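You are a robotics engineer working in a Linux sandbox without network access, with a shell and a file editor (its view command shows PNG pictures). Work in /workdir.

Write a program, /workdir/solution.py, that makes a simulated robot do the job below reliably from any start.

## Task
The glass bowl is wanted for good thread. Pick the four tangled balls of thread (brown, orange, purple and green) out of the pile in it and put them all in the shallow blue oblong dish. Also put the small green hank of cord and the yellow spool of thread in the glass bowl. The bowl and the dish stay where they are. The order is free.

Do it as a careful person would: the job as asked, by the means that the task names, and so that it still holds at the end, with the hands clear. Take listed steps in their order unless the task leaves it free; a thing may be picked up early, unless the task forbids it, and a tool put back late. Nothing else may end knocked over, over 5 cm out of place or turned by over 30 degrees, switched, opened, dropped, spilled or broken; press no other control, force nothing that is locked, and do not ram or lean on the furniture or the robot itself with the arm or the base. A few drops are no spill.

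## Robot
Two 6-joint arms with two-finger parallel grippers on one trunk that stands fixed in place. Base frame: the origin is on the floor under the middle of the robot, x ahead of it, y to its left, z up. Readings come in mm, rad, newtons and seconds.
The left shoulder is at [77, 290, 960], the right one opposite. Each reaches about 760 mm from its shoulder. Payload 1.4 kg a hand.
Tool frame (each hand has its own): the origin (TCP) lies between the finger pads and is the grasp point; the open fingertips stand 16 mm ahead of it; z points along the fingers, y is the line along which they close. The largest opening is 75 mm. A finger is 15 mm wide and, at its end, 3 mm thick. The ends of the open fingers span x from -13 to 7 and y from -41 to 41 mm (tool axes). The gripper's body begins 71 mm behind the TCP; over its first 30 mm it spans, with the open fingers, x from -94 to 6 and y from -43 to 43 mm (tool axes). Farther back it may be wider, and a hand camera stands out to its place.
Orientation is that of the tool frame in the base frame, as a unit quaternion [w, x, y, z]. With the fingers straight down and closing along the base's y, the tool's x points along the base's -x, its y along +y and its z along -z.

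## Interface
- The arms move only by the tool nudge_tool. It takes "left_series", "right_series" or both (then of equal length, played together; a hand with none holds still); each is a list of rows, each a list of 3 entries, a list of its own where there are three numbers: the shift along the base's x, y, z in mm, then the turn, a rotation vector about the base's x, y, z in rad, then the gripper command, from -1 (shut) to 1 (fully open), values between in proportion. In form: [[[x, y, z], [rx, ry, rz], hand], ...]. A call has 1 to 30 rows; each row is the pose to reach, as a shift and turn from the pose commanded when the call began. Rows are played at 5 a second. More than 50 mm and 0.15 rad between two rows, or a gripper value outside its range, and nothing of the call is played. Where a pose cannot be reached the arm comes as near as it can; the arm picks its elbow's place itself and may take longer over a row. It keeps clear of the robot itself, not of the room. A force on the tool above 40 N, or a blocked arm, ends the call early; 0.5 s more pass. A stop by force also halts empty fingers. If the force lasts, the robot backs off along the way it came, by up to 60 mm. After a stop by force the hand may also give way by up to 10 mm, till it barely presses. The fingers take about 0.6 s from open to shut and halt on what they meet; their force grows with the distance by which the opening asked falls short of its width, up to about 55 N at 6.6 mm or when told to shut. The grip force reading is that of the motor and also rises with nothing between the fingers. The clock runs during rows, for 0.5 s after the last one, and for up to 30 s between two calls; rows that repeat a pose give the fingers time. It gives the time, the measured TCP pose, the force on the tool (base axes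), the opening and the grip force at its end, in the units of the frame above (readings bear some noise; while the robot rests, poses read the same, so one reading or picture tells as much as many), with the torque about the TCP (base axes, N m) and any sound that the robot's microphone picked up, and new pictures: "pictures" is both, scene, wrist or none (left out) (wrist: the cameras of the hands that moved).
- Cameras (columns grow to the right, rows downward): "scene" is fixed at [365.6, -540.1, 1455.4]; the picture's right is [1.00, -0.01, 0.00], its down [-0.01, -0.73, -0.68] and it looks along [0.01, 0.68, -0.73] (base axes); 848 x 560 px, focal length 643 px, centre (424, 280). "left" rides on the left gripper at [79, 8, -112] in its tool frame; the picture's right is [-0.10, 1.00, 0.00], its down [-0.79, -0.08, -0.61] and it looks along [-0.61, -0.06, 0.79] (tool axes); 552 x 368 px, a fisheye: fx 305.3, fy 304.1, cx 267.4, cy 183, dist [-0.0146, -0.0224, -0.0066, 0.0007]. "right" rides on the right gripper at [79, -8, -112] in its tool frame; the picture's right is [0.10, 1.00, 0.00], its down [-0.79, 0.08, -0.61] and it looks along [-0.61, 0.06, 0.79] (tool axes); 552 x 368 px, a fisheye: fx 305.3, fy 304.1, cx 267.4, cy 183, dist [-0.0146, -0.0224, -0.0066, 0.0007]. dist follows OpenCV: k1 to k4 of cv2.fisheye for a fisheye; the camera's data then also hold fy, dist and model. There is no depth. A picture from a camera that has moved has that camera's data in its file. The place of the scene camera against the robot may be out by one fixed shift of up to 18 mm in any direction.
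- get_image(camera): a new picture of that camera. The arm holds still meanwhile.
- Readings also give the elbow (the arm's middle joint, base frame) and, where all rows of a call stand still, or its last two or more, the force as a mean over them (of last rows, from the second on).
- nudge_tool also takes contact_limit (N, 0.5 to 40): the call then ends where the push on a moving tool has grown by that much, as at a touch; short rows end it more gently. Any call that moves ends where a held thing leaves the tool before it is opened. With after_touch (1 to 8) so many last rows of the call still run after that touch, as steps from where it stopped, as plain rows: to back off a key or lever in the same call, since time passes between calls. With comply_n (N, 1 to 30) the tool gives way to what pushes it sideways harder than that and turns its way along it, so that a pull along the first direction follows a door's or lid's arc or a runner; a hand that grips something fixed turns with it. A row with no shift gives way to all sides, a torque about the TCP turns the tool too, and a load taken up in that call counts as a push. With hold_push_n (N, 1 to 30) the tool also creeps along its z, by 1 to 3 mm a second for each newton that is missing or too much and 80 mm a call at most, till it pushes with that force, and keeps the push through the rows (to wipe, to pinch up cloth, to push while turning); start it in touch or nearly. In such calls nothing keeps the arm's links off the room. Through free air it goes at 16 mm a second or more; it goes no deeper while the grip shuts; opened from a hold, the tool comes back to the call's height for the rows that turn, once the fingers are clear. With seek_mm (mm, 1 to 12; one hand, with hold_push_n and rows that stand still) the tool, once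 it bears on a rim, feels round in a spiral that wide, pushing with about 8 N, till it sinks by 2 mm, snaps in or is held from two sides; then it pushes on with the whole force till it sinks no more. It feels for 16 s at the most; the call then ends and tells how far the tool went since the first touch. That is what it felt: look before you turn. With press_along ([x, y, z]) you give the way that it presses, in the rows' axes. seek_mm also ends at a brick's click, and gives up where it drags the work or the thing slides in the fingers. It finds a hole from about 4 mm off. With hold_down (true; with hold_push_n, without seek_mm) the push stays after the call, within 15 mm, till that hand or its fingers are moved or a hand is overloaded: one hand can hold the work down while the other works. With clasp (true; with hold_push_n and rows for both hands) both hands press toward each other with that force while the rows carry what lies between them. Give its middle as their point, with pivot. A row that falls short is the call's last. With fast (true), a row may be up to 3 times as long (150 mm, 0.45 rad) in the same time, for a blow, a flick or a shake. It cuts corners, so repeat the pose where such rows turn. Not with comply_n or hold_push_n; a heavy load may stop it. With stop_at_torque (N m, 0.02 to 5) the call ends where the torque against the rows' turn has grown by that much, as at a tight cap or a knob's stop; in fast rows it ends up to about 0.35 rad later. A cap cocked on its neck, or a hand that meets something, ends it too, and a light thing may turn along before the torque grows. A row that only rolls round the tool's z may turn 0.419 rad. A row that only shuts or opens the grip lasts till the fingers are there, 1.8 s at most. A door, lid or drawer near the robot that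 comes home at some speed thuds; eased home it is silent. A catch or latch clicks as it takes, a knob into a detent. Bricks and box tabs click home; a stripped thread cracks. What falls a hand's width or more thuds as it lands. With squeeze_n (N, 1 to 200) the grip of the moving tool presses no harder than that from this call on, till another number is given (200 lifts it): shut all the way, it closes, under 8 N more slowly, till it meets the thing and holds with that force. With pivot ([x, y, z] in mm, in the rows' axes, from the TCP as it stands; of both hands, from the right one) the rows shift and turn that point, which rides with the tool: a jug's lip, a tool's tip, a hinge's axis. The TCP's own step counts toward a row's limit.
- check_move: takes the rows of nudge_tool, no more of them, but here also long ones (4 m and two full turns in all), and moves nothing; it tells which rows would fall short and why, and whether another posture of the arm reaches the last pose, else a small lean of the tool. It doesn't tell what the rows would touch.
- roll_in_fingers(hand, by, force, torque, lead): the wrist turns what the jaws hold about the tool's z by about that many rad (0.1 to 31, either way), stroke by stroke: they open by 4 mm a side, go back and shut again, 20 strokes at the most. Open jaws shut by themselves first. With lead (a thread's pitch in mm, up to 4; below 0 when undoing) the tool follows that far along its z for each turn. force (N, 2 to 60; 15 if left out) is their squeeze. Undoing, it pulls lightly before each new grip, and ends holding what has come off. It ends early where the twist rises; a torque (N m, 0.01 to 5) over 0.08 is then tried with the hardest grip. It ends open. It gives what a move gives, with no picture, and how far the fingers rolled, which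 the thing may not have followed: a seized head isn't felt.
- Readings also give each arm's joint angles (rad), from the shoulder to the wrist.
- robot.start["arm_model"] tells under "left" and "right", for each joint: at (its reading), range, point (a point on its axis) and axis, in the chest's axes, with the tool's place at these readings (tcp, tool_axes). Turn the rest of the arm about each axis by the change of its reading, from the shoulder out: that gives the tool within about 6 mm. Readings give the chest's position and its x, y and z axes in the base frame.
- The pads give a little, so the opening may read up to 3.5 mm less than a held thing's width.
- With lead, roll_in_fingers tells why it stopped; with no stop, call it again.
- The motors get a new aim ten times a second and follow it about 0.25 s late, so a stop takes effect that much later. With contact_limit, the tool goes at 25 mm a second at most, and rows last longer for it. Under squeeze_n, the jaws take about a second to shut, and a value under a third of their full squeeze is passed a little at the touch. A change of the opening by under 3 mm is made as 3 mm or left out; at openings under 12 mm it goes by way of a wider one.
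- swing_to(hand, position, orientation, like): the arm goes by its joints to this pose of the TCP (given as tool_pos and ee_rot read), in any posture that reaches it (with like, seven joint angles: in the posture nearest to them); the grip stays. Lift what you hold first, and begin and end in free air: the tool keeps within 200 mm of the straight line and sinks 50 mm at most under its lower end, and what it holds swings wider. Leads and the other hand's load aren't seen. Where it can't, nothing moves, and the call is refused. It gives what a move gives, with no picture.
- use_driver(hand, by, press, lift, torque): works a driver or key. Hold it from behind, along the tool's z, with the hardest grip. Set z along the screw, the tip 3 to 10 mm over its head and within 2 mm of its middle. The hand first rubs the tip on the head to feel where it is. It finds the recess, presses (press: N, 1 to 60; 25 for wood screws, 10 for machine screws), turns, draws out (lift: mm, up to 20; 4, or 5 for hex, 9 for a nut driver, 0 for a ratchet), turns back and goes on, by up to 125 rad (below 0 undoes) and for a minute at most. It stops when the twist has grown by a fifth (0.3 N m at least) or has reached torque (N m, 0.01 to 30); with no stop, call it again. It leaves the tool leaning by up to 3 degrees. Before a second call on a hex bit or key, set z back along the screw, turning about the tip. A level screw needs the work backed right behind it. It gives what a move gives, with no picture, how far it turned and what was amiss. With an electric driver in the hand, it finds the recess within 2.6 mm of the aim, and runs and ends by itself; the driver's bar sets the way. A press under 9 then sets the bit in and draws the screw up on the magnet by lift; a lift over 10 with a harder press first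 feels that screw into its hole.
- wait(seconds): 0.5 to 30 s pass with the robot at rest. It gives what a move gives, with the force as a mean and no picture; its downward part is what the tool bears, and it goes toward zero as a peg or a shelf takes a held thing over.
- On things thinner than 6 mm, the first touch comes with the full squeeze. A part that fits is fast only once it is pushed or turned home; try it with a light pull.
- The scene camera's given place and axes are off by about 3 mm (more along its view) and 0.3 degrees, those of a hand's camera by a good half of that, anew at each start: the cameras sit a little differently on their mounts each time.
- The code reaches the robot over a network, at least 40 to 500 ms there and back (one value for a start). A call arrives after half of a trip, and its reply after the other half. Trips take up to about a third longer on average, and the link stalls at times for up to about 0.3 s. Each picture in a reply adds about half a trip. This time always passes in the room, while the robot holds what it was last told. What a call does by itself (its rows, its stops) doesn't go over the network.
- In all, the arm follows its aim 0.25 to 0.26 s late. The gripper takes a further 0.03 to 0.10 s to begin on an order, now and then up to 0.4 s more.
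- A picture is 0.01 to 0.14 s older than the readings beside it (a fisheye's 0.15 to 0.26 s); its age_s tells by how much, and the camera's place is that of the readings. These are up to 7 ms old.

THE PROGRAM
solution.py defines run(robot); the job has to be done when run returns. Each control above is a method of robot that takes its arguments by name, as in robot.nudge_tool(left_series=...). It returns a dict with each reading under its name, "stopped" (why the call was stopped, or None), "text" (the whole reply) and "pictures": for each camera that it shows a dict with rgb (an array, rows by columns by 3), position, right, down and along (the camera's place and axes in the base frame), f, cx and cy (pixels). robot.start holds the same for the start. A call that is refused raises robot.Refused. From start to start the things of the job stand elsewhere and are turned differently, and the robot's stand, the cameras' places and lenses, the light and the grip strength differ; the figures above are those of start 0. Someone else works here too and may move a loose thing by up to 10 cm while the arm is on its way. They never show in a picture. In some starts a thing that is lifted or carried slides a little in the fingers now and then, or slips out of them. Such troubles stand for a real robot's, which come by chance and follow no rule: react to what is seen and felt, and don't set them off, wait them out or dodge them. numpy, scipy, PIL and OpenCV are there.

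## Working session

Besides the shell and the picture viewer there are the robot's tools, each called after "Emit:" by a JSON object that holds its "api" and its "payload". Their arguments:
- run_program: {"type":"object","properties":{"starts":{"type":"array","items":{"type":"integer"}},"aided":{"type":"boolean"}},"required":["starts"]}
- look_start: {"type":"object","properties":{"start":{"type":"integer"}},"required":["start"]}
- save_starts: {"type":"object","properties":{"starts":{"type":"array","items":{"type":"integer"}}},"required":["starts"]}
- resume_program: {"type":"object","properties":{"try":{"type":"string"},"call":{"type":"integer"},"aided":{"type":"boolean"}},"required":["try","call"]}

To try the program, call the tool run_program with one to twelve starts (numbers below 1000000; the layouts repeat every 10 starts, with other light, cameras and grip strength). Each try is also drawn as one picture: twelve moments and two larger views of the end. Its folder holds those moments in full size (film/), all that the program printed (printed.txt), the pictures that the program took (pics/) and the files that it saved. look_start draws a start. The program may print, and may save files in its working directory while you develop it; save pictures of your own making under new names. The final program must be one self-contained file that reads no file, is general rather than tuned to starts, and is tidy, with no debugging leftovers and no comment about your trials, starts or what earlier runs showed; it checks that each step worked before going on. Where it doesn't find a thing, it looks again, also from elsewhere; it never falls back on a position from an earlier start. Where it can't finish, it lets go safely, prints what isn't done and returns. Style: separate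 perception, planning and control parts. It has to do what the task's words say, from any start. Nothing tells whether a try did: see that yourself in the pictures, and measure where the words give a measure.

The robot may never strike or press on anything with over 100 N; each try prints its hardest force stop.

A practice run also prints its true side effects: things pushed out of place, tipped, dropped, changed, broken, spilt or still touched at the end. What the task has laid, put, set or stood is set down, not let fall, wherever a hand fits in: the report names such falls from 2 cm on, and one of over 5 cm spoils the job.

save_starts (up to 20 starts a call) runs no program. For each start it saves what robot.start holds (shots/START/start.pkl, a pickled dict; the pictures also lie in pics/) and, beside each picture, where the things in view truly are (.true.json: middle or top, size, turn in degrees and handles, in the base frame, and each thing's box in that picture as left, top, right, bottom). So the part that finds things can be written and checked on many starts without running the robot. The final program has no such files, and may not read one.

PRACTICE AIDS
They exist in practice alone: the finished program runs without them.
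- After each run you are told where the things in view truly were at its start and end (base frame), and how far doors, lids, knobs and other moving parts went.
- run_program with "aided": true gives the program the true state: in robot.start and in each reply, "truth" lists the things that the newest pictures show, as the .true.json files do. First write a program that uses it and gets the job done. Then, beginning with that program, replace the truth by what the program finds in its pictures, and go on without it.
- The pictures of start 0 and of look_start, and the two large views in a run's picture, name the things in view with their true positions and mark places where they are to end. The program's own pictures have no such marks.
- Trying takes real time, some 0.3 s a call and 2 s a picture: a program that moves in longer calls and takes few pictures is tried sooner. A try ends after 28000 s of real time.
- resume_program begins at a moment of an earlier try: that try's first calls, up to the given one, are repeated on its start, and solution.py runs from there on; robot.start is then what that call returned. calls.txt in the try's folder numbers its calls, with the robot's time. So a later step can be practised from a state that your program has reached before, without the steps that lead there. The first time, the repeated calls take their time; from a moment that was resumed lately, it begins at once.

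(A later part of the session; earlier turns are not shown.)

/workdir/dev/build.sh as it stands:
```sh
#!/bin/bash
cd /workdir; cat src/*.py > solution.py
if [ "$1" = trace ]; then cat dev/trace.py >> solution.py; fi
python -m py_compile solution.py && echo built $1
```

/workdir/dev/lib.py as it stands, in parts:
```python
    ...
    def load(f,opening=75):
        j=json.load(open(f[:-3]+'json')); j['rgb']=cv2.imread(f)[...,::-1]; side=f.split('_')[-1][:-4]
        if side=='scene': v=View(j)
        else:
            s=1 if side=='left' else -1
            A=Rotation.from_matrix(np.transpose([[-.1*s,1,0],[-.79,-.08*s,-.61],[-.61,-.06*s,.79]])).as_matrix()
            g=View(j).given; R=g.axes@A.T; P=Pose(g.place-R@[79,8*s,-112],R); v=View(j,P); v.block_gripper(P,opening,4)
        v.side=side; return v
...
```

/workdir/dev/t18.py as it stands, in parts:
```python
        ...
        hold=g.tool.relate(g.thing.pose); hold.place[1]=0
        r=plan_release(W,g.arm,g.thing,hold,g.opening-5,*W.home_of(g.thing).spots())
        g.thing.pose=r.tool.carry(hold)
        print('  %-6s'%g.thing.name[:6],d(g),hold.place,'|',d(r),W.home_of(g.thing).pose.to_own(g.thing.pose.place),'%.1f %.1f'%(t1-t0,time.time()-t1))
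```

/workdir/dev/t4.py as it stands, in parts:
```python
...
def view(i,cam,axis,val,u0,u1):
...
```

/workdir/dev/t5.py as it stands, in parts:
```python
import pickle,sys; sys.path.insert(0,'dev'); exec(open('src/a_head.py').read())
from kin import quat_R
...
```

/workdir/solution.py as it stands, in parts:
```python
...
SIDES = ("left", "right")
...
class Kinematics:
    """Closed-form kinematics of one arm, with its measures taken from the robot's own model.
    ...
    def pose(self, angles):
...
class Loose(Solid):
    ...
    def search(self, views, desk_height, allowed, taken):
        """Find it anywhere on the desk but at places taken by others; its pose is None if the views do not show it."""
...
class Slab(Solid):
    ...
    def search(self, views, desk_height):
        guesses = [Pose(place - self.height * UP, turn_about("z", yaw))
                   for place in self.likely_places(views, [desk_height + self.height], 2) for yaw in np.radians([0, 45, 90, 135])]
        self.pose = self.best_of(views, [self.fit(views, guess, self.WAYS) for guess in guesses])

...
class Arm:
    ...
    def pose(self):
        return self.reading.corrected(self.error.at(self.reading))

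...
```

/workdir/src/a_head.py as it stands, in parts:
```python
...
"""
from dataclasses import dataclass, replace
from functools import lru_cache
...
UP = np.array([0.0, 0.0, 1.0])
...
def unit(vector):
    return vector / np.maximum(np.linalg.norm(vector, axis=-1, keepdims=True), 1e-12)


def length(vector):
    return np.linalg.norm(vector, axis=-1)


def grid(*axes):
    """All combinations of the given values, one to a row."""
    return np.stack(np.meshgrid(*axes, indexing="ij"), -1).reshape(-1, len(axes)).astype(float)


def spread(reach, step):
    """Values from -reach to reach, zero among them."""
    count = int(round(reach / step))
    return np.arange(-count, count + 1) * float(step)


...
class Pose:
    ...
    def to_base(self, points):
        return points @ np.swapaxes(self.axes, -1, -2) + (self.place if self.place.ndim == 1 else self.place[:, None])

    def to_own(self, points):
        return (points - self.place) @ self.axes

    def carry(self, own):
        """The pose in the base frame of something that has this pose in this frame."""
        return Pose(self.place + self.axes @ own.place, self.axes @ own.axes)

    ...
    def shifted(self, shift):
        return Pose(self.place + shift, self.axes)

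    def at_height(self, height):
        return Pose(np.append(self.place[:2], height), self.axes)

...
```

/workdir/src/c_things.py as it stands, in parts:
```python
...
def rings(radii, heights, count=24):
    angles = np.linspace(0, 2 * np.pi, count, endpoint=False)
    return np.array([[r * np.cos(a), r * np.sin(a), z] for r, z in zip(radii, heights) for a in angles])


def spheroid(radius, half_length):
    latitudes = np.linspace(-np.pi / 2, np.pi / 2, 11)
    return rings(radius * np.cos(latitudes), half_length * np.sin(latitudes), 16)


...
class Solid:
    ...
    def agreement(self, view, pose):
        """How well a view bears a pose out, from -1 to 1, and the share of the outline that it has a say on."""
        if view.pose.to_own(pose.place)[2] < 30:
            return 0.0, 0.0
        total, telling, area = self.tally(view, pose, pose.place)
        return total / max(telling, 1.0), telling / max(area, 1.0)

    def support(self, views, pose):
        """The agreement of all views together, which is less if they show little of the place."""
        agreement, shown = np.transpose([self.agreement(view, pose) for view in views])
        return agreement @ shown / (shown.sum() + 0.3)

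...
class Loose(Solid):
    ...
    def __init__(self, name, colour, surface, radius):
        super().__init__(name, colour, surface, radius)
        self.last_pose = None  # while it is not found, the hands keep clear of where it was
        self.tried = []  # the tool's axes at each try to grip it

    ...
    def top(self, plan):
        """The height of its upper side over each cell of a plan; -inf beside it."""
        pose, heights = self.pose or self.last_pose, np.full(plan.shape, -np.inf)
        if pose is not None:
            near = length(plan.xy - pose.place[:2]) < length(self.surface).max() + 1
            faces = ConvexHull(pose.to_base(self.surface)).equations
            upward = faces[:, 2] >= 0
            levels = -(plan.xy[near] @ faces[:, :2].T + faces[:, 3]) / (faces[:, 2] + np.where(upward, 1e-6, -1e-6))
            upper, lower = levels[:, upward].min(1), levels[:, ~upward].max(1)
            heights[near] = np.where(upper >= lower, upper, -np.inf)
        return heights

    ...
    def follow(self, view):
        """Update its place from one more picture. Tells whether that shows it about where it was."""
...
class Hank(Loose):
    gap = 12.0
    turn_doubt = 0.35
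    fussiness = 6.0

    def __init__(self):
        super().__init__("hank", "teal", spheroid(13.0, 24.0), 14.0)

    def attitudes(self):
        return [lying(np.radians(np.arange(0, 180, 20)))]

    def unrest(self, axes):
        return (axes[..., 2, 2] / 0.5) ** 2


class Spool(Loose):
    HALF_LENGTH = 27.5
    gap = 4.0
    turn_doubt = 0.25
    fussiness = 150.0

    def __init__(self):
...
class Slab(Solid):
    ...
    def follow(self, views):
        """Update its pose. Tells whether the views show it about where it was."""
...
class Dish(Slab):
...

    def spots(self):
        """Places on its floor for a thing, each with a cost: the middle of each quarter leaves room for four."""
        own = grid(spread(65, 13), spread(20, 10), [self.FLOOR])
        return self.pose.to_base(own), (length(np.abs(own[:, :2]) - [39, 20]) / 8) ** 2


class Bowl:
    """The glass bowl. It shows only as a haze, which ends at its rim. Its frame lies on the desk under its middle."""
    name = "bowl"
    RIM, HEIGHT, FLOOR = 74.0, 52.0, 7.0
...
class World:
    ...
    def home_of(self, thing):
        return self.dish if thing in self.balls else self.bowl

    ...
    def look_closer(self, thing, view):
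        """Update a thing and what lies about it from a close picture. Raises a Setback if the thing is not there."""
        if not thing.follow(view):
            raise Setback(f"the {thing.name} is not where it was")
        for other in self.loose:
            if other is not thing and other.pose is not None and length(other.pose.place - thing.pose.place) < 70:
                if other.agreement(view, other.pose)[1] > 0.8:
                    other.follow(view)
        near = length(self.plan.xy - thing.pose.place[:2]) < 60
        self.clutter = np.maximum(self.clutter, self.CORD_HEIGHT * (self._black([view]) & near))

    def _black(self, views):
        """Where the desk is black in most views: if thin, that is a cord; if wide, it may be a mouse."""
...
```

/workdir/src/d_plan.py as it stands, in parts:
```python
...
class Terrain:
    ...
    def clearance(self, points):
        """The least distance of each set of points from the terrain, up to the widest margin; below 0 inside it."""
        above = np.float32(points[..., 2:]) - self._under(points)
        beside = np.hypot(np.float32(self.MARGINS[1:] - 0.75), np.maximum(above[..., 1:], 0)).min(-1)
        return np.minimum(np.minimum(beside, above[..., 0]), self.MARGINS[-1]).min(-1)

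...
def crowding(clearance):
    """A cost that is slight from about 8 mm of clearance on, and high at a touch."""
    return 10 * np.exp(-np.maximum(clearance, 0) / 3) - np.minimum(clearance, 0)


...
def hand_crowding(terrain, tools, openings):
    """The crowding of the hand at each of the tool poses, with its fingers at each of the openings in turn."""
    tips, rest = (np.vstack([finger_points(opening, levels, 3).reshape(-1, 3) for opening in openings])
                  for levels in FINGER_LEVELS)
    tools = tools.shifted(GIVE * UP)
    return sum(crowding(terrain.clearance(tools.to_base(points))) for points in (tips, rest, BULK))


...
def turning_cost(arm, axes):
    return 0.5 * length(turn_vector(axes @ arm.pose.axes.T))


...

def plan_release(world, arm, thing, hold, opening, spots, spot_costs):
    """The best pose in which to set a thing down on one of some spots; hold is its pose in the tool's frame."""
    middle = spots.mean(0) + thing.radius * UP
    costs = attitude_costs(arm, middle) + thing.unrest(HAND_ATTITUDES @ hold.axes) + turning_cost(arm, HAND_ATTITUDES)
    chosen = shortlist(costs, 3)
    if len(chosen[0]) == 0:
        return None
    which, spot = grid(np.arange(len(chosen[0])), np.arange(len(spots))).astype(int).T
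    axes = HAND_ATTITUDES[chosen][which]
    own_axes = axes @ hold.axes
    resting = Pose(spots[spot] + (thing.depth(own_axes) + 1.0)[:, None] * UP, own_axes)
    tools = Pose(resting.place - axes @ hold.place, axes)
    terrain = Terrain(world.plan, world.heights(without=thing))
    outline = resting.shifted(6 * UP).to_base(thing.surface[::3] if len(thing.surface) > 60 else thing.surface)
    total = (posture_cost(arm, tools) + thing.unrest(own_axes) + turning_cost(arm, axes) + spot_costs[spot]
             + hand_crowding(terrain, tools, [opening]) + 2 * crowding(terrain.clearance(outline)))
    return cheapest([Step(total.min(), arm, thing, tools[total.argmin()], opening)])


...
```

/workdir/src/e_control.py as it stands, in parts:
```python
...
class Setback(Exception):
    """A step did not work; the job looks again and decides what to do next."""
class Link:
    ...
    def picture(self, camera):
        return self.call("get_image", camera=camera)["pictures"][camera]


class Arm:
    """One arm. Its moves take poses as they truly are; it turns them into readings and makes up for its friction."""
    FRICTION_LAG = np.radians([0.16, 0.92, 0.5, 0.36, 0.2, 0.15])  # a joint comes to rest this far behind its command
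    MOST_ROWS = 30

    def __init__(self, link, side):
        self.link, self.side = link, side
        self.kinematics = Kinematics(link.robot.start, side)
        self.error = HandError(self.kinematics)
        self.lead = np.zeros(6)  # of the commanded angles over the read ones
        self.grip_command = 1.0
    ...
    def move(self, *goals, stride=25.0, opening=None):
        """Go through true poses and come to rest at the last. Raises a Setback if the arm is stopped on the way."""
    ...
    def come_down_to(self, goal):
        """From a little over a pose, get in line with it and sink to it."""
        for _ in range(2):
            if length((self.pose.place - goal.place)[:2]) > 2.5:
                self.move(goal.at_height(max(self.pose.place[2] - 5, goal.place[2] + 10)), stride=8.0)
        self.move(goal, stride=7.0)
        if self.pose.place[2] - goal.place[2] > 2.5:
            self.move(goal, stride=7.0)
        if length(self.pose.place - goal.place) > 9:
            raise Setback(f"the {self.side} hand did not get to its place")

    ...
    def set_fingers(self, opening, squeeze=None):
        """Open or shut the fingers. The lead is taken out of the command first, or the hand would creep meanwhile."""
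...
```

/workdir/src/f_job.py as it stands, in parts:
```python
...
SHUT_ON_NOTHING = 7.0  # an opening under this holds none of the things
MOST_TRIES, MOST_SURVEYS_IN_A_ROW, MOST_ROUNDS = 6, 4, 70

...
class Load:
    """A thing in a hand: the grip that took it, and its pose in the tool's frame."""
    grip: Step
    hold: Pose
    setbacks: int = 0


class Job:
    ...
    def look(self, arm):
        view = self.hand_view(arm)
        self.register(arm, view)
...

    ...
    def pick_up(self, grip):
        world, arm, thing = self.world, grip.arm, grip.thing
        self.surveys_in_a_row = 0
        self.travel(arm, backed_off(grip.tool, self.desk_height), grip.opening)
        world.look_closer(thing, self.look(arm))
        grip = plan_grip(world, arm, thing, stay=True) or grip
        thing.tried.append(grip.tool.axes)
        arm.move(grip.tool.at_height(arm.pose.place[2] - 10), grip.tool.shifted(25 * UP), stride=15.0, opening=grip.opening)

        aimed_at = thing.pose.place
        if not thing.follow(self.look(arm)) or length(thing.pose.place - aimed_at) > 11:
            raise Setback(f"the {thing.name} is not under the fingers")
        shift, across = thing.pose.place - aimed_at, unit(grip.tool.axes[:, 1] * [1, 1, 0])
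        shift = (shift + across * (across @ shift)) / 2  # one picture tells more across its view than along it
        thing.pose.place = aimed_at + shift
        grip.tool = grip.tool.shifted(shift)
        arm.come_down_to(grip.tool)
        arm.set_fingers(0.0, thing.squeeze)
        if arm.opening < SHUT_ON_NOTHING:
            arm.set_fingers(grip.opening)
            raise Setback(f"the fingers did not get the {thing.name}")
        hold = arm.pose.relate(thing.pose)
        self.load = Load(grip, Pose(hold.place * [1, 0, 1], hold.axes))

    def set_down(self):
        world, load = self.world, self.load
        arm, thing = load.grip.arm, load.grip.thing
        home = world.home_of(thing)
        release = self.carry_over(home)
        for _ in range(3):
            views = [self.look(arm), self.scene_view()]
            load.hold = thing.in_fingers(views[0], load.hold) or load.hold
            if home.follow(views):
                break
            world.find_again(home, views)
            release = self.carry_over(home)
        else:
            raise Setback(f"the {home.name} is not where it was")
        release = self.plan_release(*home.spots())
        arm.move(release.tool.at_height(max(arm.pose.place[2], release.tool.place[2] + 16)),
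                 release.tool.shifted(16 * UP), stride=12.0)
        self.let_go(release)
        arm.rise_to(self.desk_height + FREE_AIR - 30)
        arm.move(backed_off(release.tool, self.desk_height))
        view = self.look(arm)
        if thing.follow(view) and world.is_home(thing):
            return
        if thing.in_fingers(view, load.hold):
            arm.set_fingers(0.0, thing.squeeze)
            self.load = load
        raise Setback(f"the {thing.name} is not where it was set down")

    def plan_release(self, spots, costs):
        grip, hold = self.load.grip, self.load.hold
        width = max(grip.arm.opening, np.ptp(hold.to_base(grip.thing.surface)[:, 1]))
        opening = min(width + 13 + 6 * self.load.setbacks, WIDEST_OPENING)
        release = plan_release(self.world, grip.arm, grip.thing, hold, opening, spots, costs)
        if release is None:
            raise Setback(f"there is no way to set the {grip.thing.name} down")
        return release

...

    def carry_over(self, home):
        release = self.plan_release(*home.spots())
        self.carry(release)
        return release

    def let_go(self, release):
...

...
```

```bash
cd /workdir; cat > dev/t31.py <<'EOF'
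exec(open('/workdir/dev/lib.py').read())
st=pickle.load(open('shots/0/start.pkl','rb')); K={s:Kinematics(st,s) for s in SIDES}
np.set_printoptions(precision=2,formatter={'float':lambda x:'%5.2f'%x})
for run in sys.argv[1:]:
    LAG=np.radians(eval(re.search(r'FRICTION_LAG = np.radians\((.*?)\)',open(run+'/solution.py').read()).group(1)))
    L=[json.loads(l) for l in open(run+'/joints.txt')]
    print(run)
    for i,(side,kind,b,lead0,path,a,lead1) in enumerate(L[:-1]):
        if kind=='move' and L[i+1][1]=='fingers':
            b,lead0,a,path=map(np.array,(b,lead0,a,path)); lead=lead0.copy(); p=b
            for q in path: lead=np.clip(lead+6*(q-p),-LAG,LAG); p=q
            dz=K[side].pose(a).place[2]-K[side].pose(p).place[2]
            print(side[0],'dz %4.1f'%dz,'mv',np.degrees(p-b)[1:4],'lead0',(lead0/LAG)[1:4],'dlead',np.degrees(lead-lead0)[1:4],'miss',np.degrees(a-p)[1:4])
EOF
python dev/t31.py runs/007_start3 runs/007_start5 runs/008_start26 runs/008_start28
```

```text
runs/007_start3
r dz  0.8 mv [-2.79 -1.39  3.88] lead0 [-1.00 -0.46  1.00] dlead [ 0.00 -0.14  0.00] miss [ 0.06  0.15 -0.39]
r dz  2.4 mv [-1.75 -1.07  2.71] lead0 [-1.00 -1.00  1.00] dlead [ 0.00  0.00  0.00] miss [ 0.46 -0.28 -0.10]
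r dz -2.8 mv [-3.20 -0.53  3.03] lead0 [-1.00  1.00 -1.00] dlead [ 0.00 -0.50  0.24] miss [ 0.04 -0.62  0.34]
r dz -0.6 mv [-2.34 -0.74  2.97] lead0 [-1.00 -0.92  1.00] dlead [ 0.00 -0.02  0.00] miss [-0.13  0.10 -0.19]
r dz  2.0 mv [-1.71 -2.33  3.97] lead0 [-1.00 -0.99  1.00] dlead [ 0.00 -0.00  0.00] miss [ 0.14  0.20 -0.50]
r dz -0.3 mv [-1.90 -1.01  2.72] lead0 [-1.00 -0.99  1.00] dlead [ 0.00 -0.00  0.00] miss [-0.05  0.03  0.10]
r dz  0.3 mv [-3.16 -1.26  3.79] lead0 [-1.00  1.00  0.63] dlead [ 0.00 -0.50  0.04] miss [ 0.21 -0.32  0.06]
r dz -1.3 mv [-0.28 -2.21  3.39] lead0 [ 0.56 -1.00  1.00] dlead [-1.01  0.00  0.00] miss [-0.15 -0.01 -0.46]
l dz -0.2 mv [-1.32 -0.69  2.45] lead0 [ 1.00  0.84 -1.00] dlead [-1.30 -0.46  0.24] miss [-0.22  0.53 -0.95]
l dz -0.2 mv [-2.22 -0.28  2.13] lead0 [-1.00  0.40  0.00] dlead [ 0.00 -0.35  0.12] miss [ 0.38 -0.89  0.72]
l dz -0.8 mv [-4.20 -0.82  4.85] lead0 [-1.00 -0.47  1.00] dlead [ 0.00 -0.13  0.00] miss [ 0.09 -0.34  0.08]
l dz -0.2 mv [-1.27 -2.00  3.38] lead0 [-1.00 -1.00  1.00] dlead [ 0.00  0.00  0.00] miss [ 0.20 -0.48  0.39]
runs/007_start5
r dz -3.6 mv [-2.34 -1.56  3.46] lead0 [-1.00  1.00 -1.00] dlead [ 0.00 -0.50  0.24] miss [-0.73  0.67 -1.01]
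r dz -0.7 mv [-2.45  0.17  2.05] lead0 [-1.00  1.00 -1.00] dlead [ 0.00  0.00  0.24] miss [-0.09 -0.10 -0.28]
l dz -0.6 mv [-1.78 -0.79  2.29] lead0 [-1.00 -1.00  1.00] dlead [ 0.00  0.00  0.00] miss [ 0.06 -0.25  0.12]
l dz -1.0 mv [-2.07 -0.89  2.40] lead0 [-1.00 -1.00  1.00] dlead [ 0.00  0.00  0.00] miss [ 0.13 -0.46  0.13]
l dz -1.2 mv [-1.65 -3.21  4.79] lead0 [-1.00 -0.96  1.00] dlead [ 0.00 -0.01  0.00] miss [-0.28  0.26 -0.23]
l dz  1.8 mv [-2.20 -0.65  2.84] lead0 [-1.00 -0.96  1.00] dlead [ 0.00 -0.01  0.00] miss [ 0.14  0.25 -0.68]
r dz -0.8 mv [-2.73 -0.51  2.95] lead0 [-1.00  0.58 -1.00] dlead [ 0.00 -0.40  0.24] miss [-0.03 -0.03 -0.18]
r dz  0.4 mv [-1.92 -0.95  2.38] lead0 [-1.00 -0.75  0.32] dlead [ 0.00 -0.06  0.08] miss [-0.00  0.05 -0.34]
l dz -1.3 mv [-3.57 -0.78  3.63] lead0 [-1.00 -1.00 -0.70] dlead [ 0.00  0.00  0.20] miss [-0.12 -0.14  0.31]
l dz  1.4 mv [-0.91 -2.32  3.42] lead0 [-0.46 -1.00  1.00] dlead [-0.35  0.00  0.00] miss [ 0.25 -0.17 -0.05]
l dz -3.0 mv [-3.75 -1.10  3.88] lead0 [-1.00  1.00 -1.00] dlead [ 0.00 -0.50  0.24] miss [-0.56  0.10 -0.44]
l dz -1.5 mv [-0.42 -1.17  1.92] lead0 [ 1.00 -0.59  1.00] dlead [-1.30 -0.10  0.00] miss [-0.34  0.30  0.04]
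runs/008_start26
r dz -2.9 mv [-0.87 -2.13  2.99] lead0 [-0.52  0.83 -0.03] dlead [-0.44 -0.92  0.37] miss [-0.63  0.57 -0.19]
r dz -1.4 mv [-2.02  0.01  2.09] lead0 [-1.00  0.37 -0.37] dlead [ 0.00  0.04  0.49] miss [ 0.12 -0.56  0.80]
r dz -0.9 mv [-1.71 -2.41  4.08] lead0 [-0.73 -1.00  0.95] dlead [-0.24  0.00  0.02] miss [-0.38  0.66 -0.72]
r dz -1.4 mv [-1.63 -0.92  3.02] lead0 [-0.84 -1.00  1.00] dlead [-0.14  0.00  0.00] miss [-0.16 -0.08  0.14]
r dz -1.9 mv [ 0.18 -4.71  5.90] lead0 [ 0.47 -1.00  1.00] dlead [ 0.49  0.00  0.00] miss [-0.24 -0.07  0.63]
r dz  0.4 mv [-1.47 -0.91  2.63] lead0 [-0.93 -1.00  1.00] dlead [-0.06  0.00  0.00] miss [ 0.05  0.00 -0.13]
r dz -2.9 mv [-2.02 -1.84  3.91] lead0 [-0.74 -1.00  1.00] dlead [-0.24  0.00  0.00] miss [-0.10 -0.40  0.04]
r dz -2.2 mv [-1.09 -0.65  1.82] lead0 [-0.71  1.00  0.36] dlead [-0.27 -1.00  0.23] miss [ 0.25 -1.06  0.64]
l dz  3.3 mv [-0.61  0.41 -0.14] lead0 [-1.00 -0.18  0.62] dlead [ 0.00  0.59 -0.58] miss [ 0.37  0.07 -0.31]
l dz -0.2 mv [-1.38 -1.43  2.99] lead0 [-0.70 -1.00  1.00] dlead [-0.28  0.00  0.00] miss [-0.00 -0.13  0.31]
r dz -5.3 mv [-0.69 -1.82  2.67] lead0 [-0.26 -1.00  0.72] dlead [-0.68  0.00  0.10] miss [-0.44 -0.26  0.22]
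r dz -4.7 mv [-1.70 -1.89  3.22] lead0 [-1.00 -1.00  1.00] dlead [ 0.00  0.00  0.00] miss [-0.16 -0.80  0.94]
runs/008_start28
r dz -4.0 mv [-0.42 -1.05  2.13] lead0 [-0.44 -1.00  1.00] dlead [-0.52  0.00  0.00] miss [-0.21 -0.48  0.50]
r dz  0.8 mv [-2.02 -0.12  2.10] lead0 [-1.00  0.22 -0.09] dlead [ 0.00 -0.61  0.39] miss [ 0.29 -0.50 -0.46]
l dz -1.1 mv [-2.63 -1.64  4.71] lead0 [-0.94 -1.00  1.00] dlead [-0.06  0.00  0.00] miss [-0.01 -0.21  0.01]
l dz -2.3 mv [-1.71 -0.74  2.24] lead0 [-1.00 -1.00  0.70] dlead [-0.00  0.00  0.11] miss [-0.13 -0.19  0.08]
l dz -2.8 mv [-2.69 -1.23  3.43] lead0 [-1.00  1.00 -1.00] dlead [ 0.00 -1.00  0.72] miss [-0.16 -0.28  0.12]
l dz -0.3 mv [-2.42  0.52  1.37] lead0 [-1.00  1.00 -1.00] dlead [ 0.00  0.00  0.72] miss [ 0.21 -0.57  0.49]
l dz -0.0 mv [-1.52 -1.58  3.92] lead0 [ 1.00 -1.00  1.00] dlead [-1.84  0.00  0.00] miss [ 0.17 -0.27 -0.06]
l dz -3.9 mv [-1.16 -1.61  2.64] lead0 [-0.79 -1.00  1.00] dlead [-0.20  0.00  0.00] miss [-0.21 -0.24 -0.03]
l dz -5.5 mv [-1.35 -3.26  4.77] lead0 [-0.23 -1.00  1.00] dlead [-0.71  0.00  0.00] miss [-0.30 -0.69  0.57]
l dz -0.6 mv [-2.43 -1.44  3.87] lead0 [-1.00  0.18 -0.13] dlead [ 0.00 -0.59  0.41] miss [-0.17  0.16 -1.05]
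l dz -0.3 mv [-1.55 -0.45  1.79] lead0 [-1.00  0.65 -1.00] dlead [ 0.00 -0.82  0.72] miss [ 0.04 -0.10 -0.28]
l dz -0.3 mv [-2.24 -0.72  2.92] lead0 [-0.98 -0.53  0.19] dlead [-0.02 -0.23  0.29] miss [ 0.24 -0.49  0.31]
l dz -1.1 mv [-0.90 -1.92  2.76] lead0 [-0.55 -1.00  1.00] dlead [-0.41  0.00  0.00] miss [-0.37  0.46 -0.20]
```

```bash
cd /workdir; python - <<'EOF'
import re
def sub(f,a,b,n=1):
    s=open(f).read(); assert s.count(a)==n,(f,a,s.count(a)); open(f,'w').write(s.replace(a,b))
T,P,C,J='src/c_things.py','src/d_plan.py','src/e_control.py','src/f_job.py'
sub(C,'[0.16, 0.92, 0.5, 0.36, 0.2, 0.15]','[0.18, 0.68, 0.28, 0.16, 0.14, 0.12]')
sub(C,'''        if self.pose.place[2] - goal.place[2] > 2.5:
            self.move(goal, stride=7.0)
        if length(self.pose.place - goal.place) > 9:''','''        if 2.5 < self.pose.place[2] - goal.place[2] < 8:  # held up by friction; any more, and something is in the way
            self.move(goal, stride=7.0)
        if length(self.pose.place - goal.place) > 8:''')
# hank
sub(T,'''        super().__init__(name, colour, surface, radius)
        self.last_pose = None''','''        super().__init__(name, colour, surface, radius)
        self.bulk = surface  # the room that other things must leave it
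        self.last_pose = None''')
sub(T,'''length(self.surface).max() + 1
            faces = ConvexHull(pose.to_base(self.surface)).equations''','''length(self.bulk).max() + 1
            faces = ConvexHull(pose.to_base(self.bulk)).equations''')
sub(T,'''    fussiness = 6.0

    def __init__(self):
        super().__init__("hank", "teal", spheroid(13.0, 24.0), 14.0)
''','''    fussiness = 20.0

    def __init__(self):
        super().__init__("hank", "teal", spheroid(13.0, 24.0), 14.0)
        self.bulk = spheroid(15.0, 34.0)  # a thin tip stands out at one end
''')
sub(T,'''        return (axes[..., 2, 2] / 0.5) ** 2

''','''        return (axes[..., 2, 2] / 0.5) ** 2

    def tally(self, view, pose, near):
        """It is made of open loops, so other colours within its outline count for less."""
        total, telling, area = super().tally(view, pose, near)
        excused = 0.6 * (telling - total) / 2
        return np.array([total + excused, telling - excused, area])

''')
# spots
sub(T,'''    def spots(self):
        """Places on its floor for a thing, each with a cost: the middle of each quarter leaves room for four."""
        own = grid(spread(65, 13), spread(20, 10), [self.FLOOR])
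        return self.pose.to_base(own), (length(np.abs(own[:, :2]) - [39, 20]) / 8) ** 2
''','''    def spots(self):
        return self.pose.to_base(grid(spread(65, 13), spread(20, 10), [self.FLOOR]))

    def waste(self, poses):
        """A cost of things at these poses: in the middle of a quarter, each leaves room for three more."""
        return (length(np.abs(self.pose.to_own(poses.place)[:, :2]) - [39, 20]) / 8) ** 2
''')
sub(T,'''    def spots(self):
        """Places on its floor for a thing, each with a cost: half way out leaves room for a second thing."""
        own = np.vstack([rings([12, 18, 23], [self.FLOOR] * 3, 16), [0, 0, self.FLOOR]])
        return self.pose.to_base(own), ((length(own[:, :2]) - 19) / 7) ** 2
''','''    def spots(self):
        return self.pose.to_base(rings([8, 14, 19, 24], [self.FLOOR] * 4, 16))

    def waste(self, poses):
        """A cost of things at these poses: half way out, and not pointing at the middle, each leaves room for another."""
        out = self.pose.to_own(poses.place) * [1, 1, 0]
        pointing, level = np.sum(poses.axes[..., 2] * unit(out), -1), length(poses.axes[:, :2, 2])
        return ((length(out) - 17 - 9 * level) / 6) ** 2 + 15 * pointing ** 2
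''')
sub(P,'''def plan_release(world, arm, thing, hold, opening, spots, spot_costs):
    """The best pose in which to set a thing down on one of some spots; hold is its pose in the tool's frame."""
    middle''','''def plan_release(world, arm, thing, hold, opening, blocked):
    """The best pose in which to set a thing down in its home; hold is its pose in the tool's frame.

    It keeps away from the blocked places, where the thing has met something that the pictures did not show.
    """
    home = world.home_of(thing)
    spots = home.spots()
    middle''')
sub(P,'''turning_cost(arm, axes) + spot_costs[spot]
             + hand_crowding(terrain, tools, [opening]) + 2 * crowding(terrain.clearance(outline)))
''','''turning_cost(arm, axes) + home.waste(resting)
             + hand_crowding(terrain, tools, [opening]) + 2 * crowding(terrain.clearance(outline)))
    for place in blocked:
        total += 12 * np.exp(-(length((resting.place - place)[:, :2]) / 14) ** 2)
''')
sub('src/a_head.py','from dataclasses import dataclass, replace','from dataclasses import dataclass, field, replace')
sub(J,'''    """A thing in a hand: the grip that took it, and its pose in the tool's frame."""
    grip: Step
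    hold: Pose
    setbacks: int = 0
''','''    """A thing in a hand: the grip that took it, its pose in the tool's frame, and where it could not be set down."""
    grip: Step
    hold: Pose
    blocked: list = field(default_factory=list)
    setbacks: int = 0
''')
sub(J,'''        release = self.plan_release(*home.spots())
        arm.move(release.tool.at_height(max(arm.pose.place[2], release.tool.place[2] + 16)),
                 release.tool.shifted(16 * UP), stride=12.0)
        self.let_go(release)
''','''        world.follow_neighbours(thing, release.tool.place, views[0])
        release = self.plan_release()
        load.blocked.append(release.tool.carry(load.hold).place)  # it counts only if this try fails
        arm.move(release.tool.at_height(max(arm.pose.place[2], release.tool.place[2] + 16)),
                 release.tool.shifted(16 * UP), stride=12.0)
        self.let_go(release)
''')
sub(J,'def plan_release(self, spots, costs):','def plan_release(self):')
sub(J,'hold, opening, spots, costs)','hold, opening, self.load.blocked)')
sub(J,'''    def carry_over(self, home):
        release = self.plan_release(*home.spots())''','''    def carry_home(self):
        release = self.plan_release()''')
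sub(J,'self.carry_over(home)','self.carry_home()',2)
sub(T,'''        """Update a thing and what lies about it from a close picture. Raises a Setback if the thing is not there."""
        if not thing.follow(view):
            raise Setback(f"the {thing.name} is not where it was")
        for other in self.loose:
            if other is not thing and other.pose is not None and length(other.pose.place - thing.pose.place) < 70:
                if other.agreement(view, other.pose)[1] > 0.8:
                    other.follow(view)
        near = length(self.plan.xy - thing.pose.place[:2]) < 60
        self.clutter = np.maximum(self.clutter, self.CORD_HEIGHT * (self._black([view]) & near))
''','''        """Update a thing and what lies about it from a close picture. Tells whether the thing is still there."""
        if not thing.follow(view):
            return False
        self.follow_neighbours(thing, thing.pose.place, view)
        near = length(self.plan.xy - thing.pose.place[:2]) < 60
        self.clutter = np.maximum(self.clutter, self.CORD_HEIGHT * (self._black([view]) & near))
        return True

    def follow_neighbours(self, thing, place, view):
        """Update the other things that lie near a place, if they are in plain view."""
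        for other in self.loose:
            if other is not thing and other.pose is not None and length(other.pose.place - place) < 70:
                if other.support([view], other.pose) > 0 and other.agreement(view, other.pose)[1] > 0.75:
                    other.follow(view)
''')
sub(J,'''        world.look_closer(thing, self.look(arm))
        grip = plan_grip''','''        if not world.look_closer(thing, self.look(arm)):
            thing.tried.append(grip.tool.axes)
            raise Setback(f"the {thing.name} is not where it was")
        grip = plan_grip''')
sub(J,'''        if arm.opening < SHUT_ON_NOTHING:
            arm.set_fingers(grip.opening)
            raise Setback(f"the fingers did not get the {thing.name}")''','''        if not SHUT_ON_NOTHING < arm.opening < 2 * thing.radius + 9:
            arm.set_fingers(grip.opening)
            raise Setback(f"the fingers did not get a proper grip on the {thing.name}")''')
sub(J,'MOST_ROUNDS = 6, 4, 70','MOST_ROUNDS = 8, 4, 80')
EOF
sed -i 's/,\*W.home_of(g.thing).spots())/,[])/' dev/t18.py
sed -i "s/W.home_of(g.thing).pose.to_own(g.thing.pose.place),/W.home_of(g.thing).pose.to_own(g.thing.pose.place),g.thing.pose.axes[:,2] if n>3 else '',/" dev/t18.py
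python dev/t18.py 0 1 2 3 4 5 6 7 8 9 | grep -v "orange\|purple\|green\|brown"
```

```text
layout 0 [520.1  52.9 741.7]
  hank   l  30.3 op37 tilt39 slope-12 roll  19 lee 52 [-3.  0. 10.] | l   4.6 op32 tilt23 slope -6 roll  40 lee 54 [  9.2 -22.2  20.8] [0.9 0.3 0. ] 0.3 0.2
  spool  l   0.9 op55 tilt 8 slope  0 roll  68 lee111 [-4.3  0.  10.9] | l   3.7 op50 tilt 8 slope  0 roll 100 lee 34 [ 0.  19.  35.5] [0. 0. 1.] 0.9 0.2
layout 1 [518.6  55.9 738.7]
  hank   l  18.3 op60 tilt 8 slope  0 roll-108 lee 24 [-3.  0. 10.] | l   6.2 op55 tilt12 slope-12 roll  64 lee 31 [  7.3 -17.6  23.3] [-0.8 -0.4 -0.4] 0.4 0.2
  spool  l   0.9 op55 tilt 8 slope  0 roll  62 lee105 [-4.3  0.  10.9] | l   5.1 op50 tilt 8 slope  0 roll 110 lee 22 [ 0.  19.  35.5] [-0. -0.  1.] 1.0 0.2
layout 2 [516.5  53.9 744.1]
  hank   l  15.1 op45 tilt 6 slope -6 roll   4 lee 30 [-3.  0. 10.] | l   5.3 op40 tilt16 slope -6 roll  20 lee 44 [ -7.3 -17.6  21. ] [-1.   0.3 -0. ] 0.6 0.3
  spool  l   0.9 op55 tilt 8 slope  0 roll  72 lee112 [-4.3  0.  10.9] | l   3.5 op50 tilt 8 slope  0 roll 100 lee 37 [ 0.  19.  35.5] [0. 0. 1.] 1.1 0.2
layout 3 [520.   47.5 742.7]
  hank   l  14.3 op45 tilt10 slope -6 roll  -5 lee 40 [-3.  0. 10.] | l   5.2 op40 tilt16 slope -6 roll  30 lee 34 [  0. -19.  21.] [-1.   0.1  0.1] 0.5 0.2
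  spool  l   1.1 op55 tilt 8 slope  0 roll  70 lee105 [-4.3  0.  10.9] | l   3.6 op50 tilt 8 slope  0 roll 101 lee 39 [-7.3 17.6 35.5] [0. 0. 1.] 0.9 0.1
layout 4 [568.8   0.8 742.1]
  hank   l  20.0 op45 tilt30 slope  0 roll -65 lee 22 [-3.  0. 10.] | l   6.8 op40 tilt31 slope -6 roll  13 lee 34 [ -7.3 -17.6  22.4] [-0.9  0.4 -0.3] 0.5 0.3
  spool  l   3.4 op55 tilt30 slope  0 roll  -9 lee147 [2.  0.  9.7] | l   6.0 op50 tilt30 slope  0 roll -30 lee 24 [ 0.  19.  35.5] [0. 0. 1.] 0.9 0.2
layout 5 [520.1  52.9 742.1]
  hank   l  28.5 op37 tilt38 slope  0 roll  15 lee 37 [-3.  0.  7.] | l   5.1 op32 tilt 0 slope  0 roll 105 lee 35 [-19.    0.   23.3] [-0.1  0.9 -0.4] 0.3 0.3
  spool  l   0.9 op55 tilt 8 slope  0 roll -74 lee114 [-4.3  0.  10.9] | l   5.0 op50 tilt 8 slope  0 roll-107 lee 22 [17.6  7.3 35.5] [ 0. -0.  1.] 1.0 0.2
layout 6 [518.   47.1 744.1]
  hank   l  12.7 op55 tilt10 slope -6 roll  77 lee107 [-3.  0.  7.] | l   7.3 op50 tilt10 slope -6 roll 103 lee 35 [17.6 -7.3 23.7] [ 0.2  0.9 -0.4] 0.8 0.3
  spool  l   1.0 op55 tilt 8 slope  0 roll  73 lee104 [-4.3  0.  10.9] | l   9.0 op50 tilt 8 slope  0 roll  92 lee 39 [-22.2   9.2  35.5] [-0. -0.  1.] 1.1 0.2
layout 7 [516.9   4.  743.2]
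  hank   l  13.6 op45 tilt23 slope  0 roll  -5 lee 67 [-3.  0.  7.] | l   6.8 op40 tilt23 slope -6 roll  34 lee 40 [  0.  -19.   23.7] [-0.9 -0.   0.4] 0.4 0.2
  spool  l   1.9 op55 tilt23 slope  0 roll -35 lee166 [ 0.8  0.  10.2] | l   4.0 op50 tilt23 slope  0 roll -48 lee 38 [-7.3 17.6 35.5] [ 0. -0.  1.] 1.1 0.2
layout 8 [571.8  95.5 737.7]
  hank   l  36.8 op37 tilt38 slope  0 roll  20 lee 24 [-3.  0.  7.] | l   5.7 op32 tilt23 slope  0 roll   4 lee 39 [ -7.3 -17.6  24.2] [ 0.8 -0.3 -0.5] 0.3 0.2
  spool  l   2.1 op55 tilt23 slope  0 roll  -0 lee153 [ 0.8  0.  10.2] | l   5.8 op50 tilt23 slope  0 roll  50 lee 15 [ 7.3 17.6 35.5] [-0.  0.  1.] 0.7 0.2
layout 9 [518.2  43.9 746.6]
  hank   l   9.9 op55 tilt10 slope  6 roll -59 lee 49 [-3.  0.  7.] | l   7.8 op50 tilt16 slope -6 roll  20 lee 30 [  0.  -19.   22.6] [-0.9  0.1 -0.4] 0.4 0.2
  spool  l   1.1 op55 tilt 8 slope  0 roll  72 lee105 [-4.3  0.  10.9] | l   3.7 op50 tilt 8 slope  0 roll 101 lee 32 [ 0.  19.  35.5] [0. 0. 1.] 1.0 0.1
```

```bash
cd /workdir; cat dev/t13.py; echo ----; cat dev/t29.py | head -30
```

```text
exec(open('/workdir/dev/lib.py').read())
C=pickle.load(open('dev/cache.pkl','rb')); ims=[]; Ws=[]
for M,V,T in C:
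    W=World(); W.map=M; t0=time.time(); W.locate_all(V[:7]); dt=time.time()-t0
    things={b.colour:b for b in W.balls}; things.update({'cord hank':W.hank,'thread spool':W.spool,'washing tablet dish':W.dish,'laptop':W.laptop,'glass bowl':W.bowl})
    off=np.median([t.pose.place-T[k]['centre'] for k,t in things.items() if t.pose is not None],0); off[2]=M.height-742
    print('%.1fs'%dt,end=' ')
    for k,t in things.items():
        if t.pose is None: print(k,'NONE',end=' ');continue
        e=t.pose.place-T[k]['centre']-off
        print(t.name[:3],'%.2f'%t.support(V[:7],t.pose) if k!='glass bowl' else '',e.round().astype(int) if t in W.loose else e[:2].round().astype(int),t.pose.axes[:,2] if t in(W.hank,W.spool) else '',end='')
    print()
    H=W.heights()-M.height; ims.append(cv2.applyColorMap(np.uint8(np.clip(np.sqrt(H/75)*255,0,255)),cv2.COLORMAP_VIRIDIS)[20:280,60:520])
    for v in V: v.colours={}
    W.map=type('M',(),{})(); Ws.append({k:getattr(W,k) for k in W.__dict__ if k!='map'}|{'h':M.height})
pickle.dump(Ws,open('dev/worlds.pkl','wb'))
ims.append(ims[0]*0)
cv2.imwrite('dev/w.png',np.vstack([np.hstack(ims[i:i+3]) for i in (0,3,6,9)]))
----
exec(open('/workdir/dev/lib.py').read())
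for h,V,T,nm in pickle.load(open('dev/cache2.pkl','rb')):
    W=World(); W.map=type('M',(),{'height':h})(); t0=time.time(); W.locate_all(V)
    print(nm,'%.1f'%(time.time()-t0),*[(t.name[:3],None if t.pose is None else int(length(t.pose.place-T[t.name]))) for t in W.loose]); W.heights()
    for v in V: v.colours={}
```

```bash
cd /workdir; (python dev/t13.py | sed 's/.*\(han.*\)spo.*/\1/' > dev/o13.txt &) ; python dev/t29.py; sleep 5; cat dev/o13.txt; dev/build.sh trace
```

```text
006_start2#107 7.3 ('bro', 1) ('ora', 0) ('pur', 0) ('gre', 0) ('han', 0) ('spo', 0)
006_start2#450 7.3 ('bro', 0) ('ora', 1) ('pur', 1) ('gre', 0) ('han', 1) ('spo', 0)
006_start2#575 6.5 ('bro', 2) ('ora', 1) ('pur', 1) ('gre', 1) ('han', 1) ('spo', 0)
007_start3#136 7.1 ('bro', 2) ('ora', 1) ('pur', 2) ('gre', 1) ('han', 7) ('spo', 0)
007_start4#48 7.2 ('bro', 11) ('ora', 0) ('pur', 0) ('gre', 0) ('han', 1) ('spo', 0)
007_start4#136 7.3 ('bro', 1) ('ora', 0) ('pur', 1) ('gre', 0) ('han', 2) ('spo', 1)
007_start4#191 7.2 ('bro', 2) ('ora', 0) ('pur', 0) ('gre', 0) ('han', 1) ('spo', 0)
007_start4#206 7.3 ('bro', 0) ('ora', 0) ('pur', 0) ('gre', 0) ('han', 0) ('spo', 0)
007_start5#141 6.9 ('bro', 4) ('ora', 0) ('pur', 0) ('gre', 0) ('han', 0) ('spo', 0)
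007_start5#156 6.7 ('bro', 4) ('ora', 1) ('pur', 0) ('gre', 0) ('han', 0) ('spo', 0)
007_start5#171 7.2 ('bro', 4) ('ora', 0) ('pur', 0) ('gre', 0) ('han', 2) ('spo', 1)
built trace
```

```bash
cd /workdir; sleep 20; cat dev/o13.txt; free -m
```

```text
han 0.79 [ 1 -1  1] [0.9 0.1 0.4]
han 0.81 [ 3  0 -3] [ 0.7  0.7 -0.1]
han 0.73 [ 0 -3 -1] [-0.9  0.4  0.1]
han 0.79 [ 0 -2 -2] [-0.9  0.4  0.1]
han 0.73 [ 2 -1 -4] [-0.2  1.  -0.2]
han 0.72 [-1  0  3] [0.9 0.3 0.3]
han 0.62 [ 1  0 -1] [ 0.4  0.9 -0.3]
han 0.76 [-2  0 -3] [-0.9  0.4  0.3]
han 0.60 [3 2 5] [ 1.   0.1 -0.1]
han 0.82 [ 2 -3  2] [-0.2  1.  -0.2]
han 0.78 [-1 -3 -1] [-0.6  0.8  0. ]
               total        used        free      shared  buff/cache   available
Mem:            3984         325        3303          13         574        3659
Swap:              0           0           0
```

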